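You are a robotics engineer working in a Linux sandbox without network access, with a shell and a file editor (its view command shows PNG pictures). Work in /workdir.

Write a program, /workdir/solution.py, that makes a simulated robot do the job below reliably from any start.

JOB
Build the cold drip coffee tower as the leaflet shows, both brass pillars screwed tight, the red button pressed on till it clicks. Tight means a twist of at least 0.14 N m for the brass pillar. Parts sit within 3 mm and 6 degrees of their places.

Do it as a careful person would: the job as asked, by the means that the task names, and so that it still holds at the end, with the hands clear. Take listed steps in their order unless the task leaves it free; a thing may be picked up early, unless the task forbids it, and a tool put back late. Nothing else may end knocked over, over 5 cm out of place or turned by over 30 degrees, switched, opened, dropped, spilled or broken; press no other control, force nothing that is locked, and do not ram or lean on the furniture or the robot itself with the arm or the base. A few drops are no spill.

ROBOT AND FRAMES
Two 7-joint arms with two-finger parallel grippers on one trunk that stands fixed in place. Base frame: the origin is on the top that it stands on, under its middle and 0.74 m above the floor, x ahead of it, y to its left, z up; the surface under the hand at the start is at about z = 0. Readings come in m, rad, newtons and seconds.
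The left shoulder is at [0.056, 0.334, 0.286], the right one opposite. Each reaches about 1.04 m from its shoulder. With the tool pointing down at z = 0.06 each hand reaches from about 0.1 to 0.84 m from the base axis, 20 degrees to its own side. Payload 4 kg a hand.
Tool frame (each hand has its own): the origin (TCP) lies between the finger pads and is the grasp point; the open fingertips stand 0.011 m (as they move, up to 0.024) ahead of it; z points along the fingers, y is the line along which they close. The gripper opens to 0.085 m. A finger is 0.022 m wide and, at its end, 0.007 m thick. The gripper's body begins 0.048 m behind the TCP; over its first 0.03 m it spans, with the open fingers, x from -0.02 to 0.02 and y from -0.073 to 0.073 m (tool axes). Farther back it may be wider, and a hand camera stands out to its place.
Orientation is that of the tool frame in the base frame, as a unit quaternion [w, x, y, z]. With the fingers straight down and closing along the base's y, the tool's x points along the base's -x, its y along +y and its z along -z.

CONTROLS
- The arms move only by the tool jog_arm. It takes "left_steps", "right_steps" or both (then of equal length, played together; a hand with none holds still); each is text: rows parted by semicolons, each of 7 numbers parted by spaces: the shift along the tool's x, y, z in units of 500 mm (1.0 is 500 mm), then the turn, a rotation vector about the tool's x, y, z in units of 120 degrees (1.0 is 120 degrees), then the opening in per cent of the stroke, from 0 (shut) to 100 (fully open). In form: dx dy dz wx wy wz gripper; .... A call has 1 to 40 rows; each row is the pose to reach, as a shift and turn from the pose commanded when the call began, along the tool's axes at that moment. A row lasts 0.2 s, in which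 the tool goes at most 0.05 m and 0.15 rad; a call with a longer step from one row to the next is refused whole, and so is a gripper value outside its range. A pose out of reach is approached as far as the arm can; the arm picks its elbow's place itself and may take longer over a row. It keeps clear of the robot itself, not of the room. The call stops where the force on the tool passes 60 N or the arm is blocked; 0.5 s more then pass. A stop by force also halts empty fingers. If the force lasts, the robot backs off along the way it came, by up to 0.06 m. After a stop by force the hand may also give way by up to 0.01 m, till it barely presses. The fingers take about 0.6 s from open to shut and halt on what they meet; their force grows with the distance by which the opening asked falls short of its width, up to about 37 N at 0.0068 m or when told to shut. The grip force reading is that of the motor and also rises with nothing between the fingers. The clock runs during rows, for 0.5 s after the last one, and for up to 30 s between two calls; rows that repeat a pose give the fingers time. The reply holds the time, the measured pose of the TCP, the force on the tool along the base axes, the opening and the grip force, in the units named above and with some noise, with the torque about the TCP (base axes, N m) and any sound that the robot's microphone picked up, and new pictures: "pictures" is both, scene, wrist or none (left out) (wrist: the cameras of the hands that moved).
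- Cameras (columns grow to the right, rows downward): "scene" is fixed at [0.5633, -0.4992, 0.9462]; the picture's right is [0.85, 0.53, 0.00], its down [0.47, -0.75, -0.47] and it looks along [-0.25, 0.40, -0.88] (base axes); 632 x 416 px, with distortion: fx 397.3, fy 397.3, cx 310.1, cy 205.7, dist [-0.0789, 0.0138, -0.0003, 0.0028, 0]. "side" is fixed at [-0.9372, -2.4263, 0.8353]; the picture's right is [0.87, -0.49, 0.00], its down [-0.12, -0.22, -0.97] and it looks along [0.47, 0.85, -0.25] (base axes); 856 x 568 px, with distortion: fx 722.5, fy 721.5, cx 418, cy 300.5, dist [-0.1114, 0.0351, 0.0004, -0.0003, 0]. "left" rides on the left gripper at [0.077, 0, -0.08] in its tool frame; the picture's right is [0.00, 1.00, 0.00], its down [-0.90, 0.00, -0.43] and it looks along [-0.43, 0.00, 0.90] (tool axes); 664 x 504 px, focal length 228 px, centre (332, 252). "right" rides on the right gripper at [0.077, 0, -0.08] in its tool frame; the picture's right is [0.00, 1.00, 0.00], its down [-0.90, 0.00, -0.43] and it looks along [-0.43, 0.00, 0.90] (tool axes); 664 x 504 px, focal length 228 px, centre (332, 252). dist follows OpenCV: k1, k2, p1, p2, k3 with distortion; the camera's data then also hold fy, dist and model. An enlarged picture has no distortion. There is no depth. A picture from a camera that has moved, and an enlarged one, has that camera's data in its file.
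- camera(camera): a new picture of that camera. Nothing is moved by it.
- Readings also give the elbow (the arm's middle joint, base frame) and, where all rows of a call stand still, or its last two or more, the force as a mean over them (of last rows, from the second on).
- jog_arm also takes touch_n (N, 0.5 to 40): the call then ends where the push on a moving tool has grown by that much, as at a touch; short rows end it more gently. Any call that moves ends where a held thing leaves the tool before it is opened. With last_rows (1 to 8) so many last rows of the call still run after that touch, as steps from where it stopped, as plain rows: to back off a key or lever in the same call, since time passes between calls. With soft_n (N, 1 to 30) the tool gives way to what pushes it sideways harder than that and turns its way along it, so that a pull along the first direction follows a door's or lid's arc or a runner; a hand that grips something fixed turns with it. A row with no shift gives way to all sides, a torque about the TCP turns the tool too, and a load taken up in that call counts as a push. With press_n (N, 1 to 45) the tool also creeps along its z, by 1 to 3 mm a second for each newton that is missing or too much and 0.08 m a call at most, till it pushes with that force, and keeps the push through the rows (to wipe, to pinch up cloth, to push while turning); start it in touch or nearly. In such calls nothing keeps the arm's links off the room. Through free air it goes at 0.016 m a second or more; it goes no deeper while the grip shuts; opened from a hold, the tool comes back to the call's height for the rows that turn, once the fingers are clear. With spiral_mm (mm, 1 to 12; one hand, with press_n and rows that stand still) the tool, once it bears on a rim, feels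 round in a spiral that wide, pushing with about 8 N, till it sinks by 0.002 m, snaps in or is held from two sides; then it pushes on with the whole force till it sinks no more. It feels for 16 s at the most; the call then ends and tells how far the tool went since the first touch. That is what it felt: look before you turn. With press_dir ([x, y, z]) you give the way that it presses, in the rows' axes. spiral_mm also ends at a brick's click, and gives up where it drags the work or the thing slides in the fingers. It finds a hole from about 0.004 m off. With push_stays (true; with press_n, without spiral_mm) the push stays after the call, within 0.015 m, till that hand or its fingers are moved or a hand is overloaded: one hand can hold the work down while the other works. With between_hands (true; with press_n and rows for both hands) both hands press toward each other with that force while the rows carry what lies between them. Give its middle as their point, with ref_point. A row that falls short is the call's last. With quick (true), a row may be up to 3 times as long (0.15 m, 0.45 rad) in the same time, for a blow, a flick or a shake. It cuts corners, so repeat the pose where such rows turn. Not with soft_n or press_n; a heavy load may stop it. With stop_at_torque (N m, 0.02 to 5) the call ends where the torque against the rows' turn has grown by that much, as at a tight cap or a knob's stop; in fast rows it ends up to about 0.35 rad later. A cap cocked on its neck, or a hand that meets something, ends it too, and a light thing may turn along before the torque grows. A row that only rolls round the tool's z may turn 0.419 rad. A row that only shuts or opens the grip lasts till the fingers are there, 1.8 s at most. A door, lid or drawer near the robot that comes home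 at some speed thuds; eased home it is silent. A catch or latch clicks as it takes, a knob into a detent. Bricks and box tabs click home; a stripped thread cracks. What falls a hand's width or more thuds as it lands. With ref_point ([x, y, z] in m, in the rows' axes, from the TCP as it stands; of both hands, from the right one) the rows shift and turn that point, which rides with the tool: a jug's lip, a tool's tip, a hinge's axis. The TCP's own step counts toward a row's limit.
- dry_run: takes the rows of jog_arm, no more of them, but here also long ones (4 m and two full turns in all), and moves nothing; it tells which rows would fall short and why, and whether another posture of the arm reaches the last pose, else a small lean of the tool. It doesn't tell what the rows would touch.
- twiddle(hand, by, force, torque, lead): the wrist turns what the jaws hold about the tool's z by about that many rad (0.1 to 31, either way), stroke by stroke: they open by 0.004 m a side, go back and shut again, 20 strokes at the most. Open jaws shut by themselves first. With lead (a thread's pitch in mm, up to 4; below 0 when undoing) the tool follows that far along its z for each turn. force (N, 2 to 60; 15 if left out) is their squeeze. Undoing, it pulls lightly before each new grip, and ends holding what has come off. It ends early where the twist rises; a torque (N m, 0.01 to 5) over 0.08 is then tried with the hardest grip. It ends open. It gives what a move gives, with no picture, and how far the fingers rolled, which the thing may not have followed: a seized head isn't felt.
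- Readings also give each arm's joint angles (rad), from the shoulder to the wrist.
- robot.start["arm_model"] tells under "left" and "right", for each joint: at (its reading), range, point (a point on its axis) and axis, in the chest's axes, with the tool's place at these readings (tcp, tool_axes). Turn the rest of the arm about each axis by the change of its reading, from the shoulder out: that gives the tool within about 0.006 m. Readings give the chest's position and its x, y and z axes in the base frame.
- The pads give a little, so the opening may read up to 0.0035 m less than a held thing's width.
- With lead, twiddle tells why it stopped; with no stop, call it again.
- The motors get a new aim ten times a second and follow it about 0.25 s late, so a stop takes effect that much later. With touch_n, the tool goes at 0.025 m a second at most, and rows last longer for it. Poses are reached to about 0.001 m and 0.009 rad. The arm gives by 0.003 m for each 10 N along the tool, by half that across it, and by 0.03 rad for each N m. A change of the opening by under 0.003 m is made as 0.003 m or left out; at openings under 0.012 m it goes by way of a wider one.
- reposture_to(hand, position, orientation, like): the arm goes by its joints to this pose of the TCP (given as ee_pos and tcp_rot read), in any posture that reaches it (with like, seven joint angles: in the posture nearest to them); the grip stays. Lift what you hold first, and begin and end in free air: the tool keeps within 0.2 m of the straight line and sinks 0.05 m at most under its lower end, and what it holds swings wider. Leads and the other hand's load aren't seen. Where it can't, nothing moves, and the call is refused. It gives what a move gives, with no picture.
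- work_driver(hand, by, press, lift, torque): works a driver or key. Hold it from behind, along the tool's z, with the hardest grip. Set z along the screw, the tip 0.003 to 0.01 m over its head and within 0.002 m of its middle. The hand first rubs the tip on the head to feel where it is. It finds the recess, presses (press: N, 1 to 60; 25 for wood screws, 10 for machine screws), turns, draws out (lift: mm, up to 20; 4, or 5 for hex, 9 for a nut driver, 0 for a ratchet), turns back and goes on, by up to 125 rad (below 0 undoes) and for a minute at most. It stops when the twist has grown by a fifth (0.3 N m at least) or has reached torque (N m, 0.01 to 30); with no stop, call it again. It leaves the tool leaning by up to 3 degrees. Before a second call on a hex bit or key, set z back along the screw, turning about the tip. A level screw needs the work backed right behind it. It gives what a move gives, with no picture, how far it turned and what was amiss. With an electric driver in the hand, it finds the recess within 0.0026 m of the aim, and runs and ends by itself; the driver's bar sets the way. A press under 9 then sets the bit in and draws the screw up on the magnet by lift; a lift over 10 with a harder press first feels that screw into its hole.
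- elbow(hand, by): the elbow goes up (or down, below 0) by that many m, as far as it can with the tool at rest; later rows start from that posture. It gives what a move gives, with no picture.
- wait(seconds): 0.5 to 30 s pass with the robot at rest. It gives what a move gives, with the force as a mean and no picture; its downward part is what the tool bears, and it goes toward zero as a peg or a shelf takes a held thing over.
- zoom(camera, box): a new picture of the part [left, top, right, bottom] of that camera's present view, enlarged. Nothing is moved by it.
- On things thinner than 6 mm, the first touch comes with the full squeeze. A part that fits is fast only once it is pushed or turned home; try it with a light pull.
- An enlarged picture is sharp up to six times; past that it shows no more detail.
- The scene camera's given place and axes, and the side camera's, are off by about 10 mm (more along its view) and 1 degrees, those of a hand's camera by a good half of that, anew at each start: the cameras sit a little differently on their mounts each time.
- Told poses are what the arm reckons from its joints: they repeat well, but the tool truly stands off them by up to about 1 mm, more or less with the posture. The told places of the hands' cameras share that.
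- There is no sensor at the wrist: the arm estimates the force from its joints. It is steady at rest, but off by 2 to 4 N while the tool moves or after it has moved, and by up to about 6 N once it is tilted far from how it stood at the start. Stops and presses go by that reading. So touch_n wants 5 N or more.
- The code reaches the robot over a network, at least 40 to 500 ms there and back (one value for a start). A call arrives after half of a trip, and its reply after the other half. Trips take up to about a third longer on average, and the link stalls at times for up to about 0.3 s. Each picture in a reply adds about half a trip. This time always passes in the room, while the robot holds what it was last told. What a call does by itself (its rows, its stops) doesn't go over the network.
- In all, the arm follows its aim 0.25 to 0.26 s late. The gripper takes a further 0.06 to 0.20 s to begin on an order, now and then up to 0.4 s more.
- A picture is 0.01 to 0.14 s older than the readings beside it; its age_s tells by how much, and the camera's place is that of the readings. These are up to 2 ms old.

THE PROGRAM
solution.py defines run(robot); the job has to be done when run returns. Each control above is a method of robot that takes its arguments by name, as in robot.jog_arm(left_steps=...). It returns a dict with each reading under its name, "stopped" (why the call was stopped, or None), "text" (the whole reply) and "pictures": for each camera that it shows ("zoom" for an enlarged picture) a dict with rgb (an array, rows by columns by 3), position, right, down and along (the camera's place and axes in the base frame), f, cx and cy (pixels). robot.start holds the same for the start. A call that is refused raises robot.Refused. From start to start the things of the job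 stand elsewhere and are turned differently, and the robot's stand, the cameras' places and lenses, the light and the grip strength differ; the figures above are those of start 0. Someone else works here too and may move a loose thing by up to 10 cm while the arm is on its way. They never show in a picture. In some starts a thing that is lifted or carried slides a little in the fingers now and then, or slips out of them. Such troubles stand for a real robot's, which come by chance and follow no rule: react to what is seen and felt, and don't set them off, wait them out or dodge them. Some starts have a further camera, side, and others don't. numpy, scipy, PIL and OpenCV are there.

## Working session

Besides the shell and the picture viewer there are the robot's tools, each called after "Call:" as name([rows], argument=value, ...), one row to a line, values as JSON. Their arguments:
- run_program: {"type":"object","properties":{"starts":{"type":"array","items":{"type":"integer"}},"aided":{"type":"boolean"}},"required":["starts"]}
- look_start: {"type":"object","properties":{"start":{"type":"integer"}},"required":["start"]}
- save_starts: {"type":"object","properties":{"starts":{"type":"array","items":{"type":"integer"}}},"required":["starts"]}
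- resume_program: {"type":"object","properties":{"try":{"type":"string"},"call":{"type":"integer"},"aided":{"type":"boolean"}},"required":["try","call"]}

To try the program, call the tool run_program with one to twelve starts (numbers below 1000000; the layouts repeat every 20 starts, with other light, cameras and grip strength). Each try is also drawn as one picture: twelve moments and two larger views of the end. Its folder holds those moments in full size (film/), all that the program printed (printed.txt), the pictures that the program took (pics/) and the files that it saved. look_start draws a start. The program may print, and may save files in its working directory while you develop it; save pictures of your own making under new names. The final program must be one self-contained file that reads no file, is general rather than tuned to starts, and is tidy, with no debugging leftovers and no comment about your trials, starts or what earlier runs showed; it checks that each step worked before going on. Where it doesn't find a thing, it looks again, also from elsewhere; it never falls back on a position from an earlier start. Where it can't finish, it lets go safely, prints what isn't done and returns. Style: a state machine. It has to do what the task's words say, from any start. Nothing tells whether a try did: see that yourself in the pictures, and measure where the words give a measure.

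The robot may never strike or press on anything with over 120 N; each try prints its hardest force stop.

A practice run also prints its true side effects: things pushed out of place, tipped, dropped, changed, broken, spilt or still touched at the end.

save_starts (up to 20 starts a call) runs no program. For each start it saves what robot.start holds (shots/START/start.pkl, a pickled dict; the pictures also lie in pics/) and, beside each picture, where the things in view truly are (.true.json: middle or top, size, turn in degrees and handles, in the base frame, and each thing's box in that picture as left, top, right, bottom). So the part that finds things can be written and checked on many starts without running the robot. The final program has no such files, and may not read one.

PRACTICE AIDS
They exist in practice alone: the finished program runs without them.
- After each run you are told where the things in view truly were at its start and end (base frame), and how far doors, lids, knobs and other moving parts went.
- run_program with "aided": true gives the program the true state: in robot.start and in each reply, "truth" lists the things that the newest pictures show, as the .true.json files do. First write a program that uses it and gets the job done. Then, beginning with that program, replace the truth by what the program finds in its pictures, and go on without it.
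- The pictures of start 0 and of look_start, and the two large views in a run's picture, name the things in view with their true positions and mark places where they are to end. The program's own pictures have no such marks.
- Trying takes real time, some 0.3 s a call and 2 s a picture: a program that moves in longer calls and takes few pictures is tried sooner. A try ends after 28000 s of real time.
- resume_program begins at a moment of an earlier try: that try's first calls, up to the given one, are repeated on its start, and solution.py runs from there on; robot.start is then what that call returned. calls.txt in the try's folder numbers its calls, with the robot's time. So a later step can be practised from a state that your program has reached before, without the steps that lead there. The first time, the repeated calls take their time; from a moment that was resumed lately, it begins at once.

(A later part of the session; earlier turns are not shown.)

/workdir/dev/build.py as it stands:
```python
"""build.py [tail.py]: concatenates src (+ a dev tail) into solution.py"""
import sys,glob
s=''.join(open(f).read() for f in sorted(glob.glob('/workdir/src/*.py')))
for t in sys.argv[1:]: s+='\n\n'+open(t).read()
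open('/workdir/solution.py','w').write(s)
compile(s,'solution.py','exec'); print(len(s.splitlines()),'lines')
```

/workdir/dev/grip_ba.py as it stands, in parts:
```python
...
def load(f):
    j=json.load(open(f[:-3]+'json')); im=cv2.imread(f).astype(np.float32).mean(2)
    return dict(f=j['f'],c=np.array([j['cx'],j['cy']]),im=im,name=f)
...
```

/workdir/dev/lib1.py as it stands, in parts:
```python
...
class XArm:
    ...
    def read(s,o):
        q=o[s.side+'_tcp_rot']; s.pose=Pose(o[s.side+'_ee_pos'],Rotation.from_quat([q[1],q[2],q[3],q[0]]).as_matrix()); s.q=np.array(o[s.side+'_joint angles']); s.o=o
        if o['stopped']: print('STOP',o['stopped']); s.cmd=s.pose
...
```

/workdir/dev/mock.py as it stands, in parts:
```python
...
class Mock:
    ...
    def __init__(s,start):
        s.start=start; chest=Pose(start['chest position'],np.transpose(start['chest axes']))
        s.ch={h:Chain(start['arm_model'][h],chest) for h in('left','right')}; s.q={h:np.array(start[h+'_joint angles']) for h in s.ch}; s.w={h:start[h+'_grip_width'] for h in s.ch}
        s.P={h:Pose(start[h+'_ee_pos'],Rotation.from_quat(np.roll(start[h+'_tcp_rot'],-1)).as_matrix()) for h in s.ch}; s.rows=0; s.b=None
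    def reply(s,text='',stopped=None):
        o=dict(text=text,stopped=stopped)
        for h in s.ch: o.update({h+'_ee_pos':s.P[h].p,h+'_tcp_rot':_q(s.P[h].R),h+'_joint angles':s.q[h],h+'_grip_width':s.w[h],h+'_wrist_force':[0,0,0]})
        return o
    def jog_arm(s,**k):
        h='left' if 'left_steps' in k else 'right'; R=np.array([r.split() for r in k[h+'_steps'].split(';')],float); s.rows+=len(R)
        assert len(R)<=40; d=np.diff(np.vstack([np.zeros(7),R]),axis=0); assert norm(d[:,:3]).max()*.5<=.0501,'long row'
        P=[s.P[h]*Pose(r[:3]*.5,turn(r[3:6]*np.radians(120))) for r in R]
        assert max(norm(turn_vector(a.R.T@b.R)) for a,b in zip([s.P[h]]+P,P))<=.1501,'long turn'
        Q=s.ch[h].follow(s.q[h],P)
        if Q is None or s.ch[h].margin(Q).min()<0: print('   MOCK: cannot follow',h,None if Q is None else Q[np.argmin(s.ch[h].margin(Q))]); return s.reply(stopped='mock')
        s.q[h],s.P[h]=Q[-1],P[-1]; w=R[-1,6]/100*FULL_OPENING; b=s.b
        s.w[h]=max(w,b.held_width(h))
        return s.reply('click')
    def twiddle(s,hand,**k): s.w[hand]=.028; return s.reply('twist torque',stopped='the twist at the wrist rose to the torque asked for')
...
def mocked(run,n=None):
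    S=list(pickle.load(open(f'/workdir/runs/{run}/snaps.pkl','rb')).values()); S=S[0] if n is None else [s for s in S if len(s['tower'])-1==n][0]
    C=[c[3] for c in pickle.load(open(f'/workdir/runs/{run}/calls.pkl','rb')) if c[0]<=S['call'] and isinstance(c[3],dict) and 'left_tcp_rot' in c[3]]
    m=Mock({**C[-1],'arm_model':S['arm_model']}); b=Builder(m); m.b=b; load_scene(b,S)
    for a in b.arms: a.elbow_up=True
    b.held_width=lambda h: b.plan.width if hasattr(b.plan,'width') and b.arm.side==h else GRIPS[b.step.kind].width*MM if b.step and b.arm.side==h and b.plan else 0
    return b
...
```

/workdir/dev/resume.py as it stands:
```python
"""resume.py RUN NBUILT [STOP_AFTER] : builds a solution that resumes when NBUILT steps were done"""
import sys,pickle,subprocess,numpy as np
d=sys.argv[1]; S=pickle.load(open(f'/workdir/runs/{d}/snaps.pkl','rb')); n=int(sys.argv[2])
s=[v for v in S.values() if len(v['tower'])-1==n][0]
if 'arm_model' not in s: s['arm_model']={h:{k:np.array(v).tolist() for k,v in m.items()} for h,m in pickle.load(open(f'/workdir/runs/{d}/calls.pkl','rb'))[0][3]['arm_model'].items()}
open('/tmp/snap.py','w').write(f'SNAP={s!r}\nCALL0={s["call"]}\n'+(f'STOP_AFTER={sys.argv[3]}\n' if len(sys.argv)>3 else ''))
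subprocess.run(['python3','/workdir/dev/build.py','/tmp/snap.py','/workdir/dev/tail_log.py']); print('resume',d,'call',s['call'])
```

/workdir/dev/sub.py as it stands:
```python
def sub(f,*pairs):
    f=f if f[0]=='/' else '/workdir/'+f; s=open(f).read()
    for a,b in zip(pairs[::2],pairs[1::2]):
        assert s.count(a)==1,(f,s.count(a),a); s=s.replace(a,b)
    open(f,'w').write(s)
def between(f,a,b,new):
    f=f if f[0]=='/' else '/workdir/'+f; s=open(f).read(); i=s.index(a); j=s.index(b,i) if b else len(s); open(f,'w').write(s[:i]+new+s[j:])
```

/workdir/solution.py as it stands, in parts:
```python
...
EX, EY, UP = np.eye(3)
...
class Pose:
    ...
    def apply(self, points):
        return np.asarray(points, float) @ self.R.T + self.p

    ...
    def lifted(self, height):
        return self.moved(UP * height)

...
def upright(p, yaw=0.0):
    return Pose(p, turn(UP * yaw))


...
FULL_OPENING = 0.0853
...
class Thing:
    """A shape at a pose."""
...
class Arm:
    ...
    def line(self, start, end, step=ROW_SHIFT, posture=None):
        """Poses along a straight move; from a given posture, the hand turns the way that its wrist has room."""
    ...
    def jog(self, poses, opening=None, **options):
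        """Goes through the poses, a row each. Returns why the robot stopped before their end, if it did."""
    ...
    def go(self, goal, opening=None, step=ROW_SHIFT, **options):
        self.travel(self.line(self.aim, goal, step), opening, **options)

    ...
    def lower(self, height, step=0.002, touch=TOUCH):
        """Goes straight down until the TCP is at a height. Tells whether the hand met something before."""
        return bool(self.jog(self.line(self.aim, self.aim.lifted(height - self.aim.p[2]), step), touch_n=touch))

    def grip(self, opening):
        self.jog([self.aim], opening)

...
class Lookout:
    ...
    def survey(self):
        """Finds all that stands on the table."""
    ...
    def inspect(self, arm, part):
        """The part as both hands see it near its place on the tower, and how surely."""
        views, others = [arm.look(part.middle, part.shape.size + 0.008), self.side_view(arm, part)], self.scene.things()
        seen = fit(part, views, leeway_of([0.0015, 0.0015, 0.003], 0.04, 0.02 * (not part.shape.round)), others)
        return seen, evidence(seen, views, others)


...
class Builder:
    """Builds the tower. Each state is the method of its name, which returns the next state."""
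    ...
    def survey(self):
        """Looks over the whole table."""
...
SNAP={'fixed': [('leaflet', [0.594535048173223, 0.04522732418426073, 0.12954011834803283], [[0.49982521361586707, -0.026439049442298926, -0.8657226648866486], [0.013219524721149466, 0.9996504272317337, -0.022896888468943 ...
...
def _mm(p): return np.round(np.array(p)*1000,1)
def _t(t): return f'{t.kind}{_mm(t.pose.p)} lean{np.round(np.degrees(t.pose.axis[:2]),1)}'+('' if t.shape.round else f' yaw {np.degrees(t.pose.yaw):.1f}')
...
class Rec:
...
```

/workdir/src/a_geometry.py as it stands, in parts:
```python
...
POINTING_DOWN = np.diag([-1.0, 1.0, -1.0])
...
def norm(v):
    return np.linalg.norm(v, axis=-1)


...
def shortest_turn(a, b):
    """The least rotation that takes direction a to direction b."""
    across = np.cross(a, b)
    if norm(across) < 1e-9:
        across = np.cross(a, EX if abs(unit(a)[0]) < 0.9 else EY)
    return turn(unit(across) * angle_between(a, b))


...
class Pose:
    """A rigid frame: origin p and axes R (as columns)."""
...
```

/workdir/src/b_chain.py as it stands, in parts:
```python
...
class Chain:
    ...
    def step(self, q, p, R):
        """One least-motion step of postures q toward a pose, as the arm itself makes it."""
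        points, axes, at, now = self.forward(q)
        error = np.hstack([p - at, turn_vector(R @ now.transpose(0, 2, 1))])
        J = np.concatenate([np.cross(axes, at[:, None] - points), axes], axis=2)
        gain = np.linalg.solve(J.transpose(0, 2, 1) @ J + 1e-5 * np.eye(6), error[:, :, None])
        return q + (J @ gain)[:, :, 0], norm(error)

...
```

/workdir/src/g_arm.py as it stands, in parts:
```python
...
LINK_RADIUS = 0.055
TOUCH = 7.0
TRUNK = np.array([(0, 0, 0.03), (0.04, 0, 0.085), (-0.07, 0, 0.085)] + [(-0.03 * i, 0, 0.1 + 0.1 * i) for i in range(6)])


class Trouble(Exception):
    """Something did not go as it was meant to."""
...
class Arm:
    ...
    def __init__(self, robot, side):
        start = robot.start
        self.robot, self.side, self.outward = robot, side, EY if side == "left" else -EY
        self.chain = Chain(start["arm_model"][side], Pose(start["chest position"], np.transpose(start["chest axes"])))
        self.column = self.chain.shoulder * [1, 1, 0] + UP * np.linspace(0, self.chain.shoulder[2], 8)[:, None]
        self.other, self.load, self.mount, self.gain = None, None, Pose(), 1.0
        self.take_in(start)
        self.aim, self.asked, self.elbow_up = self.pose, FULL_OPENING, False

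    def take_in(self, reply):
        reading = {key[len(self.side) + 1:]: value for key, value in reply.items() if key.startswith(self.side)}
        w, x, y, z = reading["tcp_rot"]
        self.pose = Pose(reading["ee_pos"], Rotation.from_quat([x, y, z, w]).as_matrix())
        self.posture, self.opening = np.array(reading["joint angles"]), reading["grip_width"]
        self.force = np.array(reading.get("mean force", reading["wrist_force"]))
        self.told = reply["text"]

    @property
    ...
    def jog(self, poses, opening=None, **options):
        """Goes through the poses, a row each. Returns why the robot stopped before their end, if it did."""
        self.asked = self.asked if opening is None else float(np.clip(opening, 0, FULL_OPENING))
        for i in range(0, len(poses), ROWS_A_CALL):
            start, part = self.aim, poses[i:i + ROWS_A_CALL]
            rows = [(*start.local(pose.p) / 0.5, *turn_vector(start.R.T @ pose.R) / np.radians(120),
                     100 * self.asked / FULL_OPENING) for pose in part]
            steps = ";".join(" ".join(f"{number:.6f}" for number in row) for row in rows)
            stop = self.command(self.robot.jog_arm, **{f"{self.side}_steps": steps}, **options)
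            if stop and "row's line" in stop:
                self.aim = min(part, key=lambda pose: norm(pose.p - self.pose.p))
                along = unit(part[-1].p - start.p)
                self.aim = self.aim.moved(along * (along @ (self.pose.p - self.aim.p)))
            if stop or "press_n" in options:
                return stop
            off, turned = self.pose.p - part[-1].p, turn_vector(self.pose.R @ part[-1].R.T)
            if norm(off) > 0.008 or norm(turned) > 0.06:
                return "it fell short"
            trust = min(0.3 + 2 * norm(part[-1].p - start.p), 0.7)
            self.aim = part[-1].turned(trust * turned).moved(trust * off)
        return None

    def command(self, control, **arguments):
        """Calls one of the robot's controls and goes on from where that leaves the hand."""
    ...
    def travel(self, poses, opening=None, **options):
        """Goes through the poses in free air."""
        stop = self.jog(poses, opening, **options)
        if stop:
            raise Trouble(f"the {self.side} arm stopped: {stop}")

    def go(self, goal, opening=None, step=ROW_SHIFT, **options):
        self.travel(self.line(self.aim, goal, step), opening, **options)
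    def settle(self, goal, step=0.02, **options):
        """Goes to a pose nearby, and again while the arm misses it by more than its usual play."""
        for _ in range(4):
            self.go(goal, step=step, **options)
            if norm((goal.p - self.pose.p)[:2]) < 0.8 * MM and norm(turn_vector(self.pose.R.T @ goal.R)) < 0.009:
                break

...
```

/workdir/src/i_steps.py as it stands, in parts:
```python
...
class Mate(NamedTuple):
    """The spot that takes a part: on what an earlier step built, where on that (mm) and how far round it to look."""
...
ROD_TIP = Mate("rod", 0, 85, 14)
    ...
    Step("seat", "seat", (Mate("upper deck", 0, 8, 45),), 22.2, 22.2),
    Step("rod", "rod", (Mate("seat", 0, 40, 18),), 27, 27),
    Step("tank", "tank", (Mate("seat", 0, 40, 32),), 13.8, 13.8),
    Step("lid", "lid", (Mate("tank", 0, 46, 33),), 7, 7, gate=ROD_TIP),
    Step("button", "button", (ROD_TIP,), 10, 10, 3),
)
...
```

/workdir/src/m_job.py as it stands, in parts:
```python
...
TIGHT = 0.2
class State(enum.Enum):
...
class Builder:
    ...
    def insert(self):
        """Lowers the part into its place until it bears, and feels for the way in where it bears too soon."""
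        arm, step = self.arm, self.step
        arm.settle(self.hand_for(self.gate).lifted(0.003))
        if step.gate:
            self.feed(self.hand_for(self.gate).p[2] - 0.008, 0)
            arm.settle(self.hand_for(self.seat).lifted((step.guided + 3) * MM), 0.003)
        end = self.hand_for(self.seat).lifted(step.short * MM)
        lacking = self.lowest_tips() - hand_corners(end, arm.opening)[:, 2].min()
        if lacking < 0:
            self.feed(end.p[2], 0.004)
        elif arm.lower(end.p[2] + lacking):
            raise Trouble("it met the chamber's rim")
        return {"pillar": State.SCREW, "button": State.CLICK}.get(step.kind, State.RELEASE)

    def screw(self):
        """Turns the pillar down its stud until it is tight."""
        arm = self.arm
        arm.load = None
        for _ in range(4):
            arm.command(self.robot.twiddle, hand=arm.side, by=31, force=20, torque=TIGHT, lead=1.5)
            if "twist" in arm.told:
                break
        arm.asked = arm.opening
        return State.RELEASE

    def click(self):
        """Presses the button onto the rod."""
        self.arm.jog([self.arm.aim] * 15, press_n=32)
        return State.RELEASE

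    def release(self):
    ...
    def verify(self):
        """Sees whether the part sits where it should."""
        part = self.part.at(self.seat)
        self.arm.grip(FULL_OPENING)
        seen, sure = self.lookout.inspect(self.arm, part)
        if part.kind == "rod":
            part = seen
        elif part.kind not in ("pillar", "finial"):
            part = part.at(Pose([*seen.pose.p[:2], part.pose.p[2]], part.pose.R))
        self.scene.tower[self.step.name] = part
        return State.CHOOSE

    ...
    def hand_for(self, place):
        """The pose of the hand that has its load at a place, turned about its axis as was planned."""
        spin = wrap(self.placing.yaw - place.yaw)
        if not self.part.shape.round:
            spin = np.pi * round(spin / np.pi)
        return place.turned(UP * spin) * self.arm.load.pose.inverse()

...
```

View /workdir/dev/t.png

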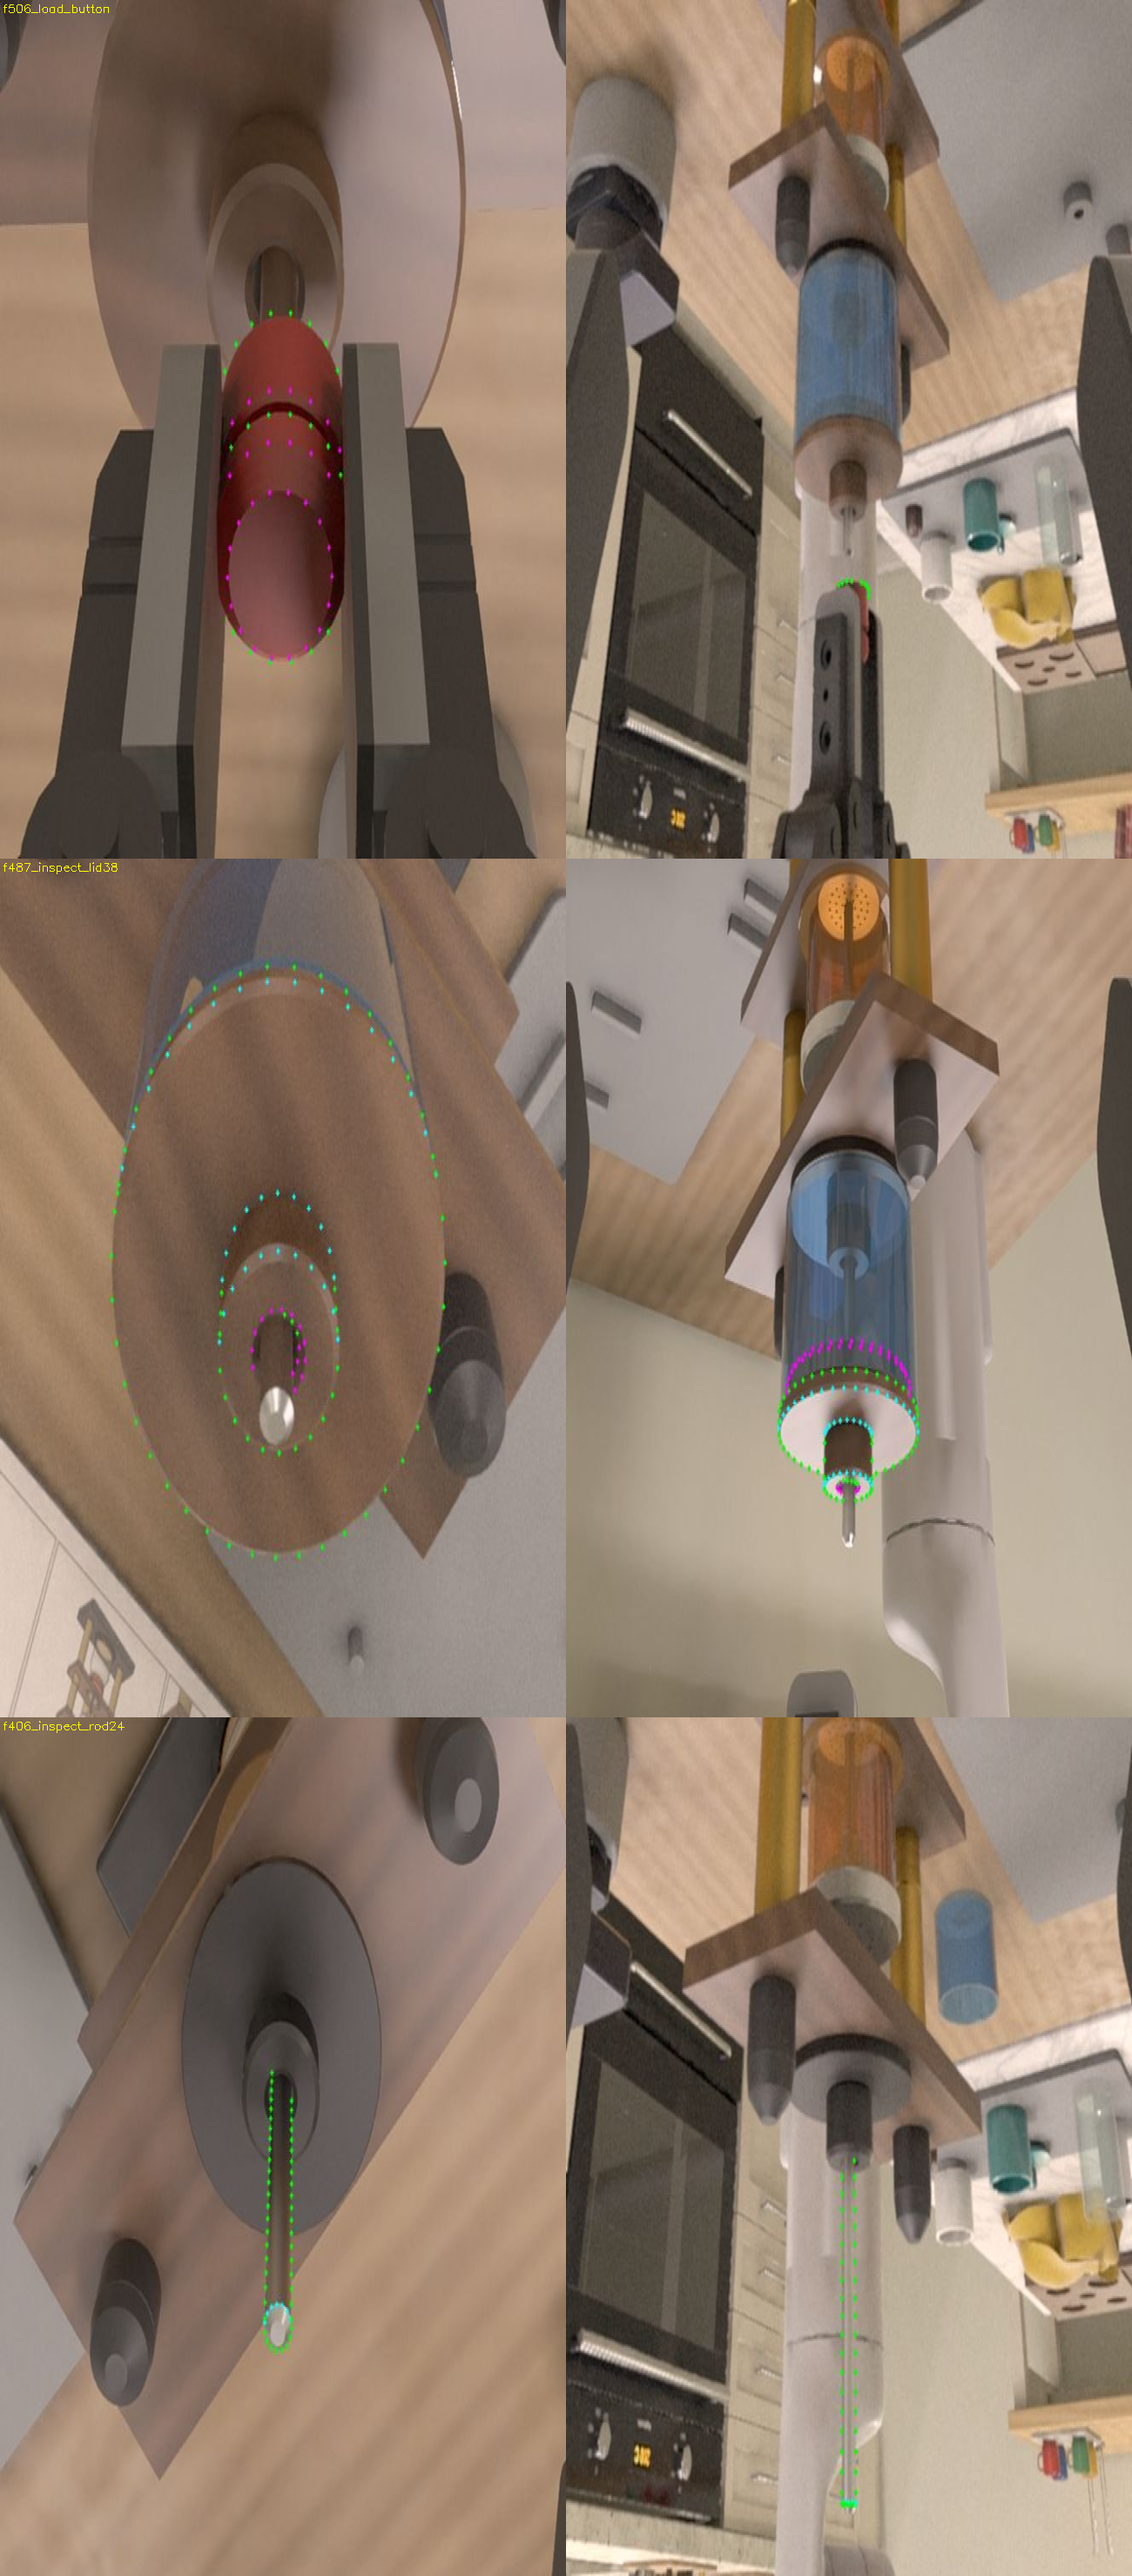

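```bash
cd /workdir; tail -42 runs/017_start0/calls.txt | head -14 | cut -c1-220; ls runs/017_start0/pics | grep png | sed -n '50,90p' | tr '\n' ' '; cat dev/grid.py; grep -h -A3 "press_n" runs/01[2-6]*/log.txt | cut -c1-250 | head -30
```

```text
502 1139.8 s zoom
503 1141.3 s jog_arm
504 1143.4 s jog_arm
505 1143.7 s zoom
506 1144.2 s zoom
507 1145.8 s jog_arm
508 1148.5 s jog_arm
509 1152.3 s jog_arm
510 1154.0 s jog_arm
511 1155.3 s jog_arm
512 1156.3 s jog_arm
513 1157.4 s jog_arm
514 1161.4 s jog_arm
515 1161.8 s zoom
474_zoom.png 482_right.png 483_zoom.png 485_zoom.png 490_zoom.png 492_zoom.png 493_zoom.png 494_zoom.png 498_zoom.png 499_zoom.png 507_zoom.png 508_zoom.png 513_left.png 514_zoom.png 516_zoom.png 521_zoom.png 524_zoom.png 525_zoom.png 526_zoom.png 527_zoom.png 530_zoom.png 531_zoom.png 539_zoom.png 540_zoom.png 543_right.png 544_zoom.png 546_zoom.png 551_zoom.png 553_zoom.png 554_zoom.png 555_zoom.png 559_zoom.png 560_zoom.png 569_zoom.png 570_right.png 571_left.png 572_zoom.png 573_zoom.png 576_right.png 577_zoom.png 579_right.png import cv2,numpy as np,sys
# usage: grid.py out cols width files...
out=sys.argv[1]; cols=int(sys.argv[2]); w=int(sys.argv[3]); a=[]
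for f in sys.argv[4:]:
    im=cv2.imread(f); h=int(w*504/664)
    im=cv2.resize(im,(w,h),interpolation=cv2.INTER_AREA); cv2.putText(im,f.split('/')[-1][:-4],(3,14),0,.45,(0,255,255),1); a.append(im)
while len(a)%cols: a.append(a[0]*0)
cv2.imwrite(out,np.vstack([np.hstack(a[i:i+cols]) for i in range(0,len(a),cols)]))
  #156 t268.0 jog_arm {'press_n': 10, 'spiral_mm': 3} p[299.1   2.7 166.1] F[1.0, -0.5, 1.5] w17.9 g25.6 the left tool went since the first touch: [-0.0008, 0.0024, -0.0081] | stopped in row 3 (left hand): it sank and bears again, or is held from two
  RESULT first pillar off [-0.7  1.6  4.5]
screw first pillar left #156 t268.0 real350
  #157 t329.1 twiddle {'hand': 'left', 'by': 31, 'force': 20, 'torque': 0.2, 'lead': 1.5} p[299.4   1.8 162.6] F[0.7, 0.9, 0.4] w28.1 g0.0 fingers rolled: 16.057 | strokes: 6
--
  #244 t656.1 jog_arm {'press_n': 10, 'spiral_mm': 3} p[300.2  57.1 163.8] F[-2.0, 1.7, 8.3] w11.7 g27.2 the right tool went since the first touch: [0.001, -0.0012, 0.0001]
  RESULT filter off [ 1.  -1.4  4.5]
release filter right #244 t656.1 real1036
verify filter right #246 t659.4 real1046
--
  #273 t716.7 jog_arm {'press_n': 10, 'spiral_mm': 3} p[299.1  60.7 180.9] F[-2.0, -1.8, 7.3] w46.0 g35.7 the right tool went since the first touch: [0.0, -0.0011, -0.0023]
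  #274 t718.2 jog_arm {'touch_n': 7.0} p[298.9  60.3 180.9] F[-2.0, -0.6, 1.3] w46.0 g36.2 stopped in row 3 (right hand): TOUCH
  #275 t735.7 jog_arm {'press_n': 10, 'spiral_mm': 3} p[298.6  62.2 179.5] F[2.3, -2.5, 10.3] w46.0 g35.6 the right tool went since the first touch: [-0.0005, 0.0018, -0.0015]
  !! Trouble it stays 12 mm above its place
recover spreader right #275 t735.7 real1264
carry spreader right #276 t737.5 real1270
--
  #289 t770.0 jog_arm {'press_n': 10, 'spiral_mm': 3} p[299.5  63.8 180.6] F[-4.3, -1.5, 10.9] w45.5 g35.2 the right tool went since the first touch: [0.0003, 0.0018, -0.0003]
  #290 t771.6 jog_arm {'touch_n': 7.0} p[299.9  63.6 181. ] F[-1.5, 0.7, 3.7] w45.5 g35.4 stopped in row 4 (right hand): TOUCH
  #291 t788.9 jog_arm {'press_n': 10, 'spiral_mm': 3} p[301.4  65.5 181.3] F[-3.3, -1.7, 8.2] w45.5 g36.0 the right tool went since the first touch: [0.0009, 0.0014, 0.0001]
  !! Trouble it stays 14 mm above its place
recover spreader right #291 t788.9 real1388
carry spreader right #292 t790.7 real1391
--
  #308 t827.0 jog_arm {'press_n': 10, 'spiral_mm': 3} p[299.   59.4 180. ] F[1.7, 1.7, 8.8] w45.5 g35.8 the right tool went since the first touch: [0.001, -0.0012, -0.0002]
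  #309 t828.6 jog_arm {'touch_n': 7.0} p[298.7  59.4 180.1] F[0.7, 0.3, 3.3] w45.5 g35.3 stopped in row 4 (right hand): TOUCH
  #310 t846.0 jog_arm {'press_n': 10, 'spiral_mm': 3} p[296.7  59.9 180.5] F[4.6, -1.1, 10.5] w45.5 g35.6 the right tool went since the first touch: [-0.0014, 0.0008, 0.0002]
  !! Trouble it stays 16 mm above its place
recover spreader right #310 t846.0 real1528
carry spreader right #311 t847.9 real1533
```

```bash
cd /workdir; cat > dev/grid.py <<'E'
import cv2,numpy as np,sys
# usage: grid.py out cols width files...   (cells keep the first file's aspect)
out=sys.argv[1]; cols=int(sys.argv[2]); w=int(sys.argv[3]); a=[]; h=None
for f in sys.argv[4:]:
    im=cv2.imread(f); h=h or int(w*im.shape[0]/im.shape[1]); k=min(w/im.shape[1],h/im.shape[0])
    im=cv2.resize(im,(int(im.shape[1]*k),int(im.shape[0]*k)),interpolation=cv2.INTER_AREA); c=np.zeros((h,w,3),np.uint8); c[:im.shape[0],:im.shape[1]]=im
    cv2.putText(c,'/'.join(f.split('/')[-3:]).replace('runs/','').replace('pics/','')[:-4],(3,14),0,.45,(0,255,255),1); a.append(c)
while len(a)%cols: a.append(a[0]*0)
cv2.imwrite(out,np.vstack([np.hstack(a[i:i+cols]) for i in range(0,len(a),cols)]))
E
cd runs/017_start0/pics; python3 /workdir/dev/grid.py /workdir/dev/t.png 3 560 569_zoom.png 570_right.png 571_left.png 572_zoom.png 573_zoom.png 577_zoom.png; ls | grep png | tail -14
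```

```text
576_right.png
577_zoom.png
579_right.png
580_zoom.png
582_right.png
583_zoom.png
585_right.png
586_zoom.png
589_left.png
590_zoom.png
592_left.png
593_zoom.png
596_left.png
597_zoom.png
```

View /workdir/dev/t.png

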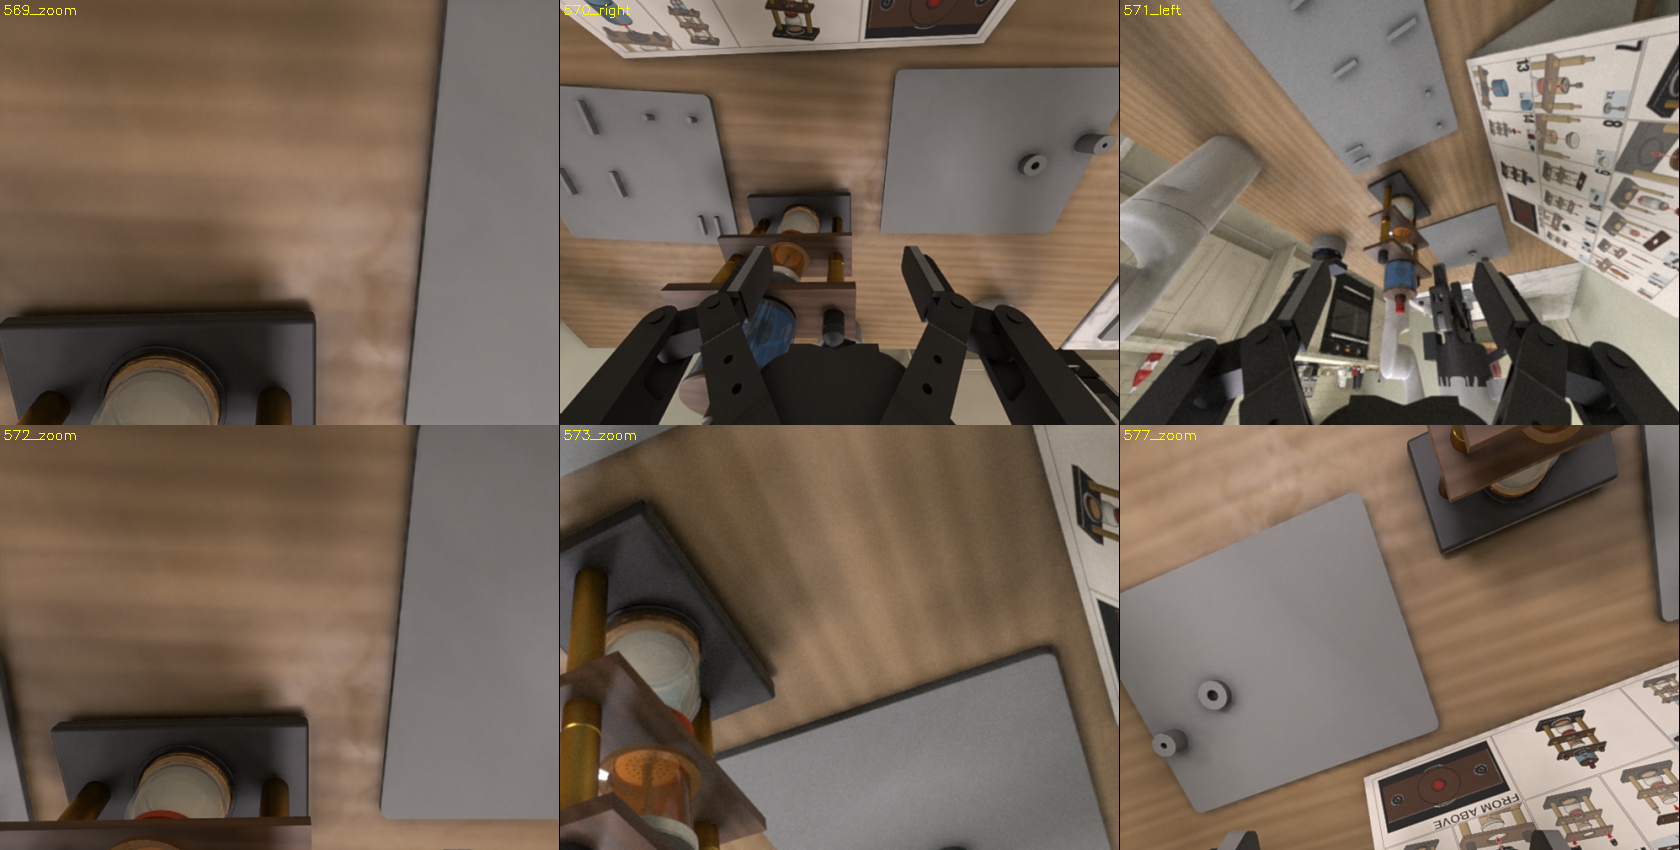

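```bash
cd /workdir; python3 - <<'E'
import pickle
C=pickle.load(open('runs/017_start0/calls.pkl','rb'))
for n,name,k,o in C:
    if n==508: print({a:b for a,b in o.items() if not a.startswith(('left','right','text','chest'))})
E
python3 dev/resume.py 017_start0 16; cat >> solution.py <<'E'
def run(robot):
    r=Rec(robot); r.start={**r.start,'arm_model':SNAP['arm_model']}
    b=Builder(r); _B.append(b); b.survey(); arm=b.arms[0]; b.arm=arm; s=b.scene
    for a in b.arms: a.aim=a.pose
    arm.asked=.008
    def show(m): print(m,_mm(arm.pose.p),arm.force,round(arm.opening*1000,1),[l for l in arm.told.split('\n') if 'heard' in l or 'stopped' in l or 'reach' in l])
    rod=s.tower['rod']; btn=Thing('button',upright(rod.pose.apply(UP*.077)))
    def insp(m):
        seen,sure=b.lookout.inspect(arm,btn); print(m,_t(seen),round(sure,2))
    P=arm.pose
    arm.grip(.028); arm.go(P.lifted(.04),step=.02); arm.grip(FULL_OPENING); insp('after snap')
    arm.grip(0); arm.go(P.lifted(.03)); 
    arm.lower(P.p[2],touch=7); show('touch7'); arm.lower(P.p[2],touch=20); show('touch20')
    arm.go(P.lifted(.04),step=.02); arm.grip(FULL_OPENING); insp('after 20')
    arm.grip(0); arm.go(P.lifted(.03)); arm.lower(P.p[2],touch=7); show('touch7')
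    arm.jog([arm.aim]*15,press_n=25); show('press')
    arm.jog(arm.line(arm.aim,arm.aim.lifted(.03),.015)); show('up30')
    arm.go(P.lifted(.04),step=.02); arm.grip(FULL_OPENING); insp('after press')
E
```

```text
{'stopped': "stopped in row 8 (right hand): the force on the tool changed by as much as was asked; the commanded pose now lies on the row's line, as far along as the tool got", 'time': 1148.5, 'heard': 'snap', 'stopped in row 8 (right hand)': "the force on the tool changed by as much as was asked; the commanded pose now lies on the row's line, as far along as the tool got", 'pictures': {}}
2019 lines
resume 017_start0 call 487
```

Call:
resume_program(try="017_start0", call=508)

```text
start 0: the program ran to its end; ended at 1179 s after 22 calls; force stops 0; side effects: none; picture: runs/018_start0/film.png
truly, at the start (base frame, m): drip tower base middle [0.299, 0.06, 0.061], turned -89.0 degrees; cork coaster middle [0.288, 0.214, 0.021], turned -93.0 degrees; glass carafe middle [0.324, -0.148, 0.036], turned 165.0 degrees; carafe collar middle [0.322, -0.285, 0.015], turned -98.0 degrees; walnut deck middle [0.363, 0.37, 0.02], turned -93.0 degrees; walnut deck middle [0.452, 0.364, 0.02], turned -93.0 degrees; pillar finial middle [0.383, 0.263, 0.019], turned 13.0 degrees; pillar finial middle [0.389, 0.095, 0.011], turned 179.0 degrees; amber coffee chamber middle [0.2, -0.205, 0.026], turned 171.0 degrees; stem filter middle [0.401, -0.239, 0.03], turned -169.0 degrees; drip spreader middle [0.452, -0.006, 0.007], turned -125.0 degrees; drip valve seat middle [0.563, -0.327, 0.02], turned 154.0 degrees; valve rod middle [0.415, -0.337, 0.05], turned -90.0 degrees; blue water tank middle [0.21, -0.325, 0.023], turned -58.0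 degrees; tank lid middle [0.163, -0.103, 0.01], turned 24.0 degrees; brass pillar middle [0.45, 0.244, 0.051], turned -93.0 degrees
truly, at the end (base frame, m): drip tower base middle [0.299, 0.06, 0.061], turned -89.0 degrees; cork coaster middle [0.298, 0.06, 0.022], turned -63.0 degrees; glass carafe middle [0.298, 0.059, 0.052], turned 145.0 degrees; walnut deck middle [0.298, 0.059, 0.104], turned 91.0 degrees; walnut deck middle [0.298, 0.06, 0.178], turned 91.0 degrees; pillar finial middle [0.297, 0.118, 0.193], turned -28.0 degrees; pillar finial middle [0.299, 0.002, 0.193], turned 168.0 degrees; amber coffee chamber middle [0.299, 0.059, 0.12], turned -129.0 degrees; drip spreader middle [0.298, 0.06, 0.147], turned -115.0 degrees; drip valve seat middle [0.298, 0.06, 0.18], turned -156.0 degrees; valve rod middle [0.297, 0.06, 0.214], turned -30.0 degrees; blue water tank middle [0.287, 0.068, 0.217], turned -79.0 degrees; tank lid middle [0.163, -0.103, 0.01], turned 24.0 degrees; brass pillar middle [0.298, 0.118, 0.151], turned -126.0 degrees; brass pillar middle [0.299, 0.002, 0.151], turned -134.0 degrees; valve button middle [0.392, -0.001, 0.008], turned 83.0 degrees
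after snap button[294.5  58.2 252.5] lean[-0.2 -0.6] 0.01
touch7 [296.9  61.7 283.3] [0.1 0.4 2.8] 0.0 []
touch20 [296.9  61.7 283.2] [0.2 0.3 2.9] 0.0 []
after 20 button[294.8  59.7 252.5] lean[-0.2 -0.5] 0.01
touch7 [297.5  61.8 283. ] [-0.1 -0.4  2.6] 0.0 []
press [297.8  63.4 280.1] [-0.45 -1.52 22.75] 0.0 []
up30 [297.4  61.5 297.4] [-0.9 -0.7  1.8] 0.0 []
after press button[295.1  60.8 253.5] lean[ 0.1 -0.3] 0.01
```

```bash
cd /workdir
cat > /tmp/e.py <<'E'
exec(open('/workdir/dev/sub.py').read())
sub('src/g_arm.py','''        self.other, self.load, self.mount, self.gain = None, None, Pose(), 1.0
''','''        self.other, self.load, self.mount, self.gain, self.heard = None, None, Pose(), 1.0, ""
''','''        self.told = reply["text"]
''','''        self.heard += reply.get("heard", "")
''','''        stop = self.jog(poses, opening, **options)
        if stop:
''','''        stop = self.jog(poses, opening, **options)
        if stop == FELL_SHORT and norm(self.pose.p - poses[-1].p) < 0.025:
            stop = self.jog(self.line(self.aim, poses[-1], 0.015), **options)
        if stop:
''','return "it fell short"','return FELL_SHORT','TOUCH = 7.0\n','TOUCH = 7.0\nFELL_SHORT = "it fell short"\n')
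sub('src/m_job.py','''        for _ in range(4):
            arm.command(self.robot.twiddle, hand=arm.side, by=31, force=20, torque=TIGHT, lead=1.5)
            if "twist" in arm.told:
                break
''','''        for _ in range(4):
            if "twist" in (arm.command(self.robot.twiddle, hand=arm.side, by=31, force=20, torque=TIGHT, lead=1.5) or ""):
                break
''','''        """Presses the button onto the rod."""
        self.arm.jog([self.arm.aim] * 15, press_n=32)
        return State.RELEASE
''','''        """Presses the button onto the rod until it has snapped on."""
        for push in (12, 22, 32):
            self.arm.lower(self.arm.aim.p[2] - 0.006 - 0.0003 * push, touch=push)
            if "snap" in self.arm.heard:
                return State.RELEASE
        raise Trouble("it doesn't click")
''','''        arm.settle(self.hand_for(self.gate).lifted(0.003))
        if step.gate:''','''        arm.settle(self.hand_for(self.gate).lifted(0.003))
        arm.heard = ""
        if step.gate:''','''        seen, sure = self.lookout.inspect(self.arm, part)
''','''        seen, sure = self.lookout.inspect(self.arm, part)
        if sure < 0.15 or norm(seen.middle - part.middle) > 0.004:
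            self.last_seen = part.middle
            raise Trouble("it doesn't sit in its place")
''')
sub('src/i_steps.py','''(Mate("seat", 0, 40, 18),), 27, 27)''','''(Mate("seat", 0, 40, 18),), 28.5, 28.5)''','(ROD_TIP,), 10, 10, 3)','(ROD_TIP,), 7.5, 7.5, 3)')
sub('dev/mock.py',"s.rows=0; s.b=None","s.rows=0; s.b=None","return s.reply('click')","return {**s.reply(),'heard':'snap'}")
open('/workdir/dev/mock.py','a').write('''
def _logged(name):
    g=getattr(Builder,name)
    def f(b):
        t0=time.process_time(); o=g(b); dt=time.process_time()-t0
        if name in('approach','carry','set_down','recover','search') and globals().get('VERBOSE',1):
            print(f'  {name} {b.step.name} {b.arm.side} yaw {np.degrees(Pose(R=shortest_turn(b.arm.pose.axis,-UP)@b.arm.pose.R@POINTING_DOWN).yaw):.0f} lean {np.degrees(np.pi-b.arm.pose.tilt):.0f} -> {o.name} [{dt:.1f}s]')
        return o
    setattr(Builder,name,f)
for _s in State:
    if _s is not State.DONE: _logged(_s.name.lower())
''')
E
python3 /tmp/e.py; grep -n "told" src/*.py | grep -v "view\|self.told" ; grep twiddle runs/01[3-5]*/log.txt | cut -c1-400; cat > /tmp/m.py <<'E'
exec(open('/workdir/dev/mock.py').read())
import cProfile,pstats
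b=mocked('017_start0',14)
b.survey=lambda:State.CHOOSE
pr=cProfile.Profile(); pr.enable(); b.run(); pr.disable(); pstats.Stats(pr).sort_stats('cumtime').print_stats(22)
E
python3 /tmp/m.py | cut -c1-150
```

```text
src/d_vision.py:157:    """The camera's offset from its told place, from pictures that show the hand's own open fingers."""
runs/014_start0/log.txt:  #157 t329.1 twiddle {'hand': 'left', 'by': 31, 'force': 20, 'torque': 0.2, 'lead': 1.5} p[299.4   1.8 162.6] F[0.7, 0.9, 0.4] w28.1 g0.0 fingers rolled: 16.057 | strokes: 6
runs/014_start0/log.txt:  #158 t388.9 twiddle {'hand': 'left', 'by': 31, 'force': 20, 'torque': 0.2, 'lead': 1.5} p[299.7   2.7 161. ] F[-0.2, -0.8, 0.7] w27.6 g0.0 fingers rolled: 9.268 | strokes: 6 | stopped: the twist at the wrist rose to the torque asked for
runs/014_start0/log.txt:  #186 t493.7 twiddle {'hand': 'left', 'by': 31, 'force': 20, 'torque': 0.2, 'lead': 1.5} p[297.5 117.5 162.6] F[-0.2, -0.6, -0.1] w28.1 g0.0 fingers rolled: 16.232 | strokes: 6
runs/014_start0/log.txt:  #187 t545.0 twiddle {'hand': 'left', 'by': 31, 'force': 20, 'torque': 0.2, 'lead': 1.5} p[297.2 118.5 160.1] F[1.3, -1.6, 0.2] w28.1 g0.2 fingers rolled: 8.744 | strokes: 5 | stopped: the twist at the wrist rose to the torque asked for
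  approach tank left yaw -150 lean 17 -> LOCATE [16.5s]
  carry tank left yaw -150 lean 17 -> SET_DOWN [2.5s]
  set_down tank left yaw -120 lean 17 -> CHOOSE [6.1s]
  approach tank right yaw -160 lean 0 -> LOCATE [7.1s]
  carry tank right yaw 150 lean 0 -> ALIGN [0.3s]
  approach lid left yaw -10 lean 0 -> LOCATE [32.4s]
  carry lid left yaw 30 lean 0 -> ALIGN [0.7s]
  approach button right yaw -180 lean 0 -> LOCATE [9.3s]
  carry button right yaw 170 lean 0 -> ALIGN [0.4s]
The tower is built.
         35272362 function calls (35269931 primitive calls) in 75.526 seconds

   Ordered by: cumulative time
   List reduced from 297 to 22 due to restriction <22>

   ncalls  tottime  percall  cumtime  percall filename:lineno(function)
        1    0.000    0.000   75.527   75.527 /workdir/src/m_job.py:25(run)
       36    0.002    0.000   75.526    2.098 <string>:48(f)
        4    0.003    0.001   65.414   16.353 /workdir/src/m_job.py:71(approach)
    11190   11.507    0.001   44.696    0.004 /workdir/src/h_room.py:25(gap)
       22    0.029    0.001   37.469    1.703 /workdir/src/k_plans.py:43(grips)
      149    0.025    0.000   31.471    0.211 /workdir/src/h_room.py:58(route)
   900787   28.228    0.000   28.228    0.000 {method 'reduce' of 'numpy.ufunc' objects}
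     1806    0.043    0.000   27.919    0.015 /workdir/src/h_room.py:72(_rows)
     6880    0.207    0.000   27.873    0.004 /workdir/src/k_plans.py:53(<genexpr>)
     5115    2.584    0.001   24.835    0.005 /workdir/src/h_room.py:46(follows)
   120999    1.737    0.000   22.480    0.000 /workdir/src/b_chain.py:33(step)
     5182    0.112    0.000   21.490    0.004 /workdir/src/b_chain.py:41(follow)
    11724    0.016    0.000   16.675    0.001 {method 'max' of 'numpy.ndarray' objects}
   184583    0.162    0.000   14.020    0.000 /workdir/src/a_geometry.py:23(norm)
   125652    5.837    0.000    7.267    0.000 /workdir/src/b_chain.py:20(forward)
   137491    1.695    0.000    7.074    0.000 /workdir/src/a_geometry.py:32(turn_vector)
        1    0.000    0.000    6.072    6.072 /workdir/src/m_job.py:138(set_down)
        7    0.004    0.001    6.020    0.860 /workdir/src/k_plans.py:60(placings)
24635/22683    0.010    0.000    5.593    0.000 {built-in method builtins.min}
     2196    0.044    0.000    5.583    0.003 /workdir/src/k_plans.py:72(<genexpr>)
```

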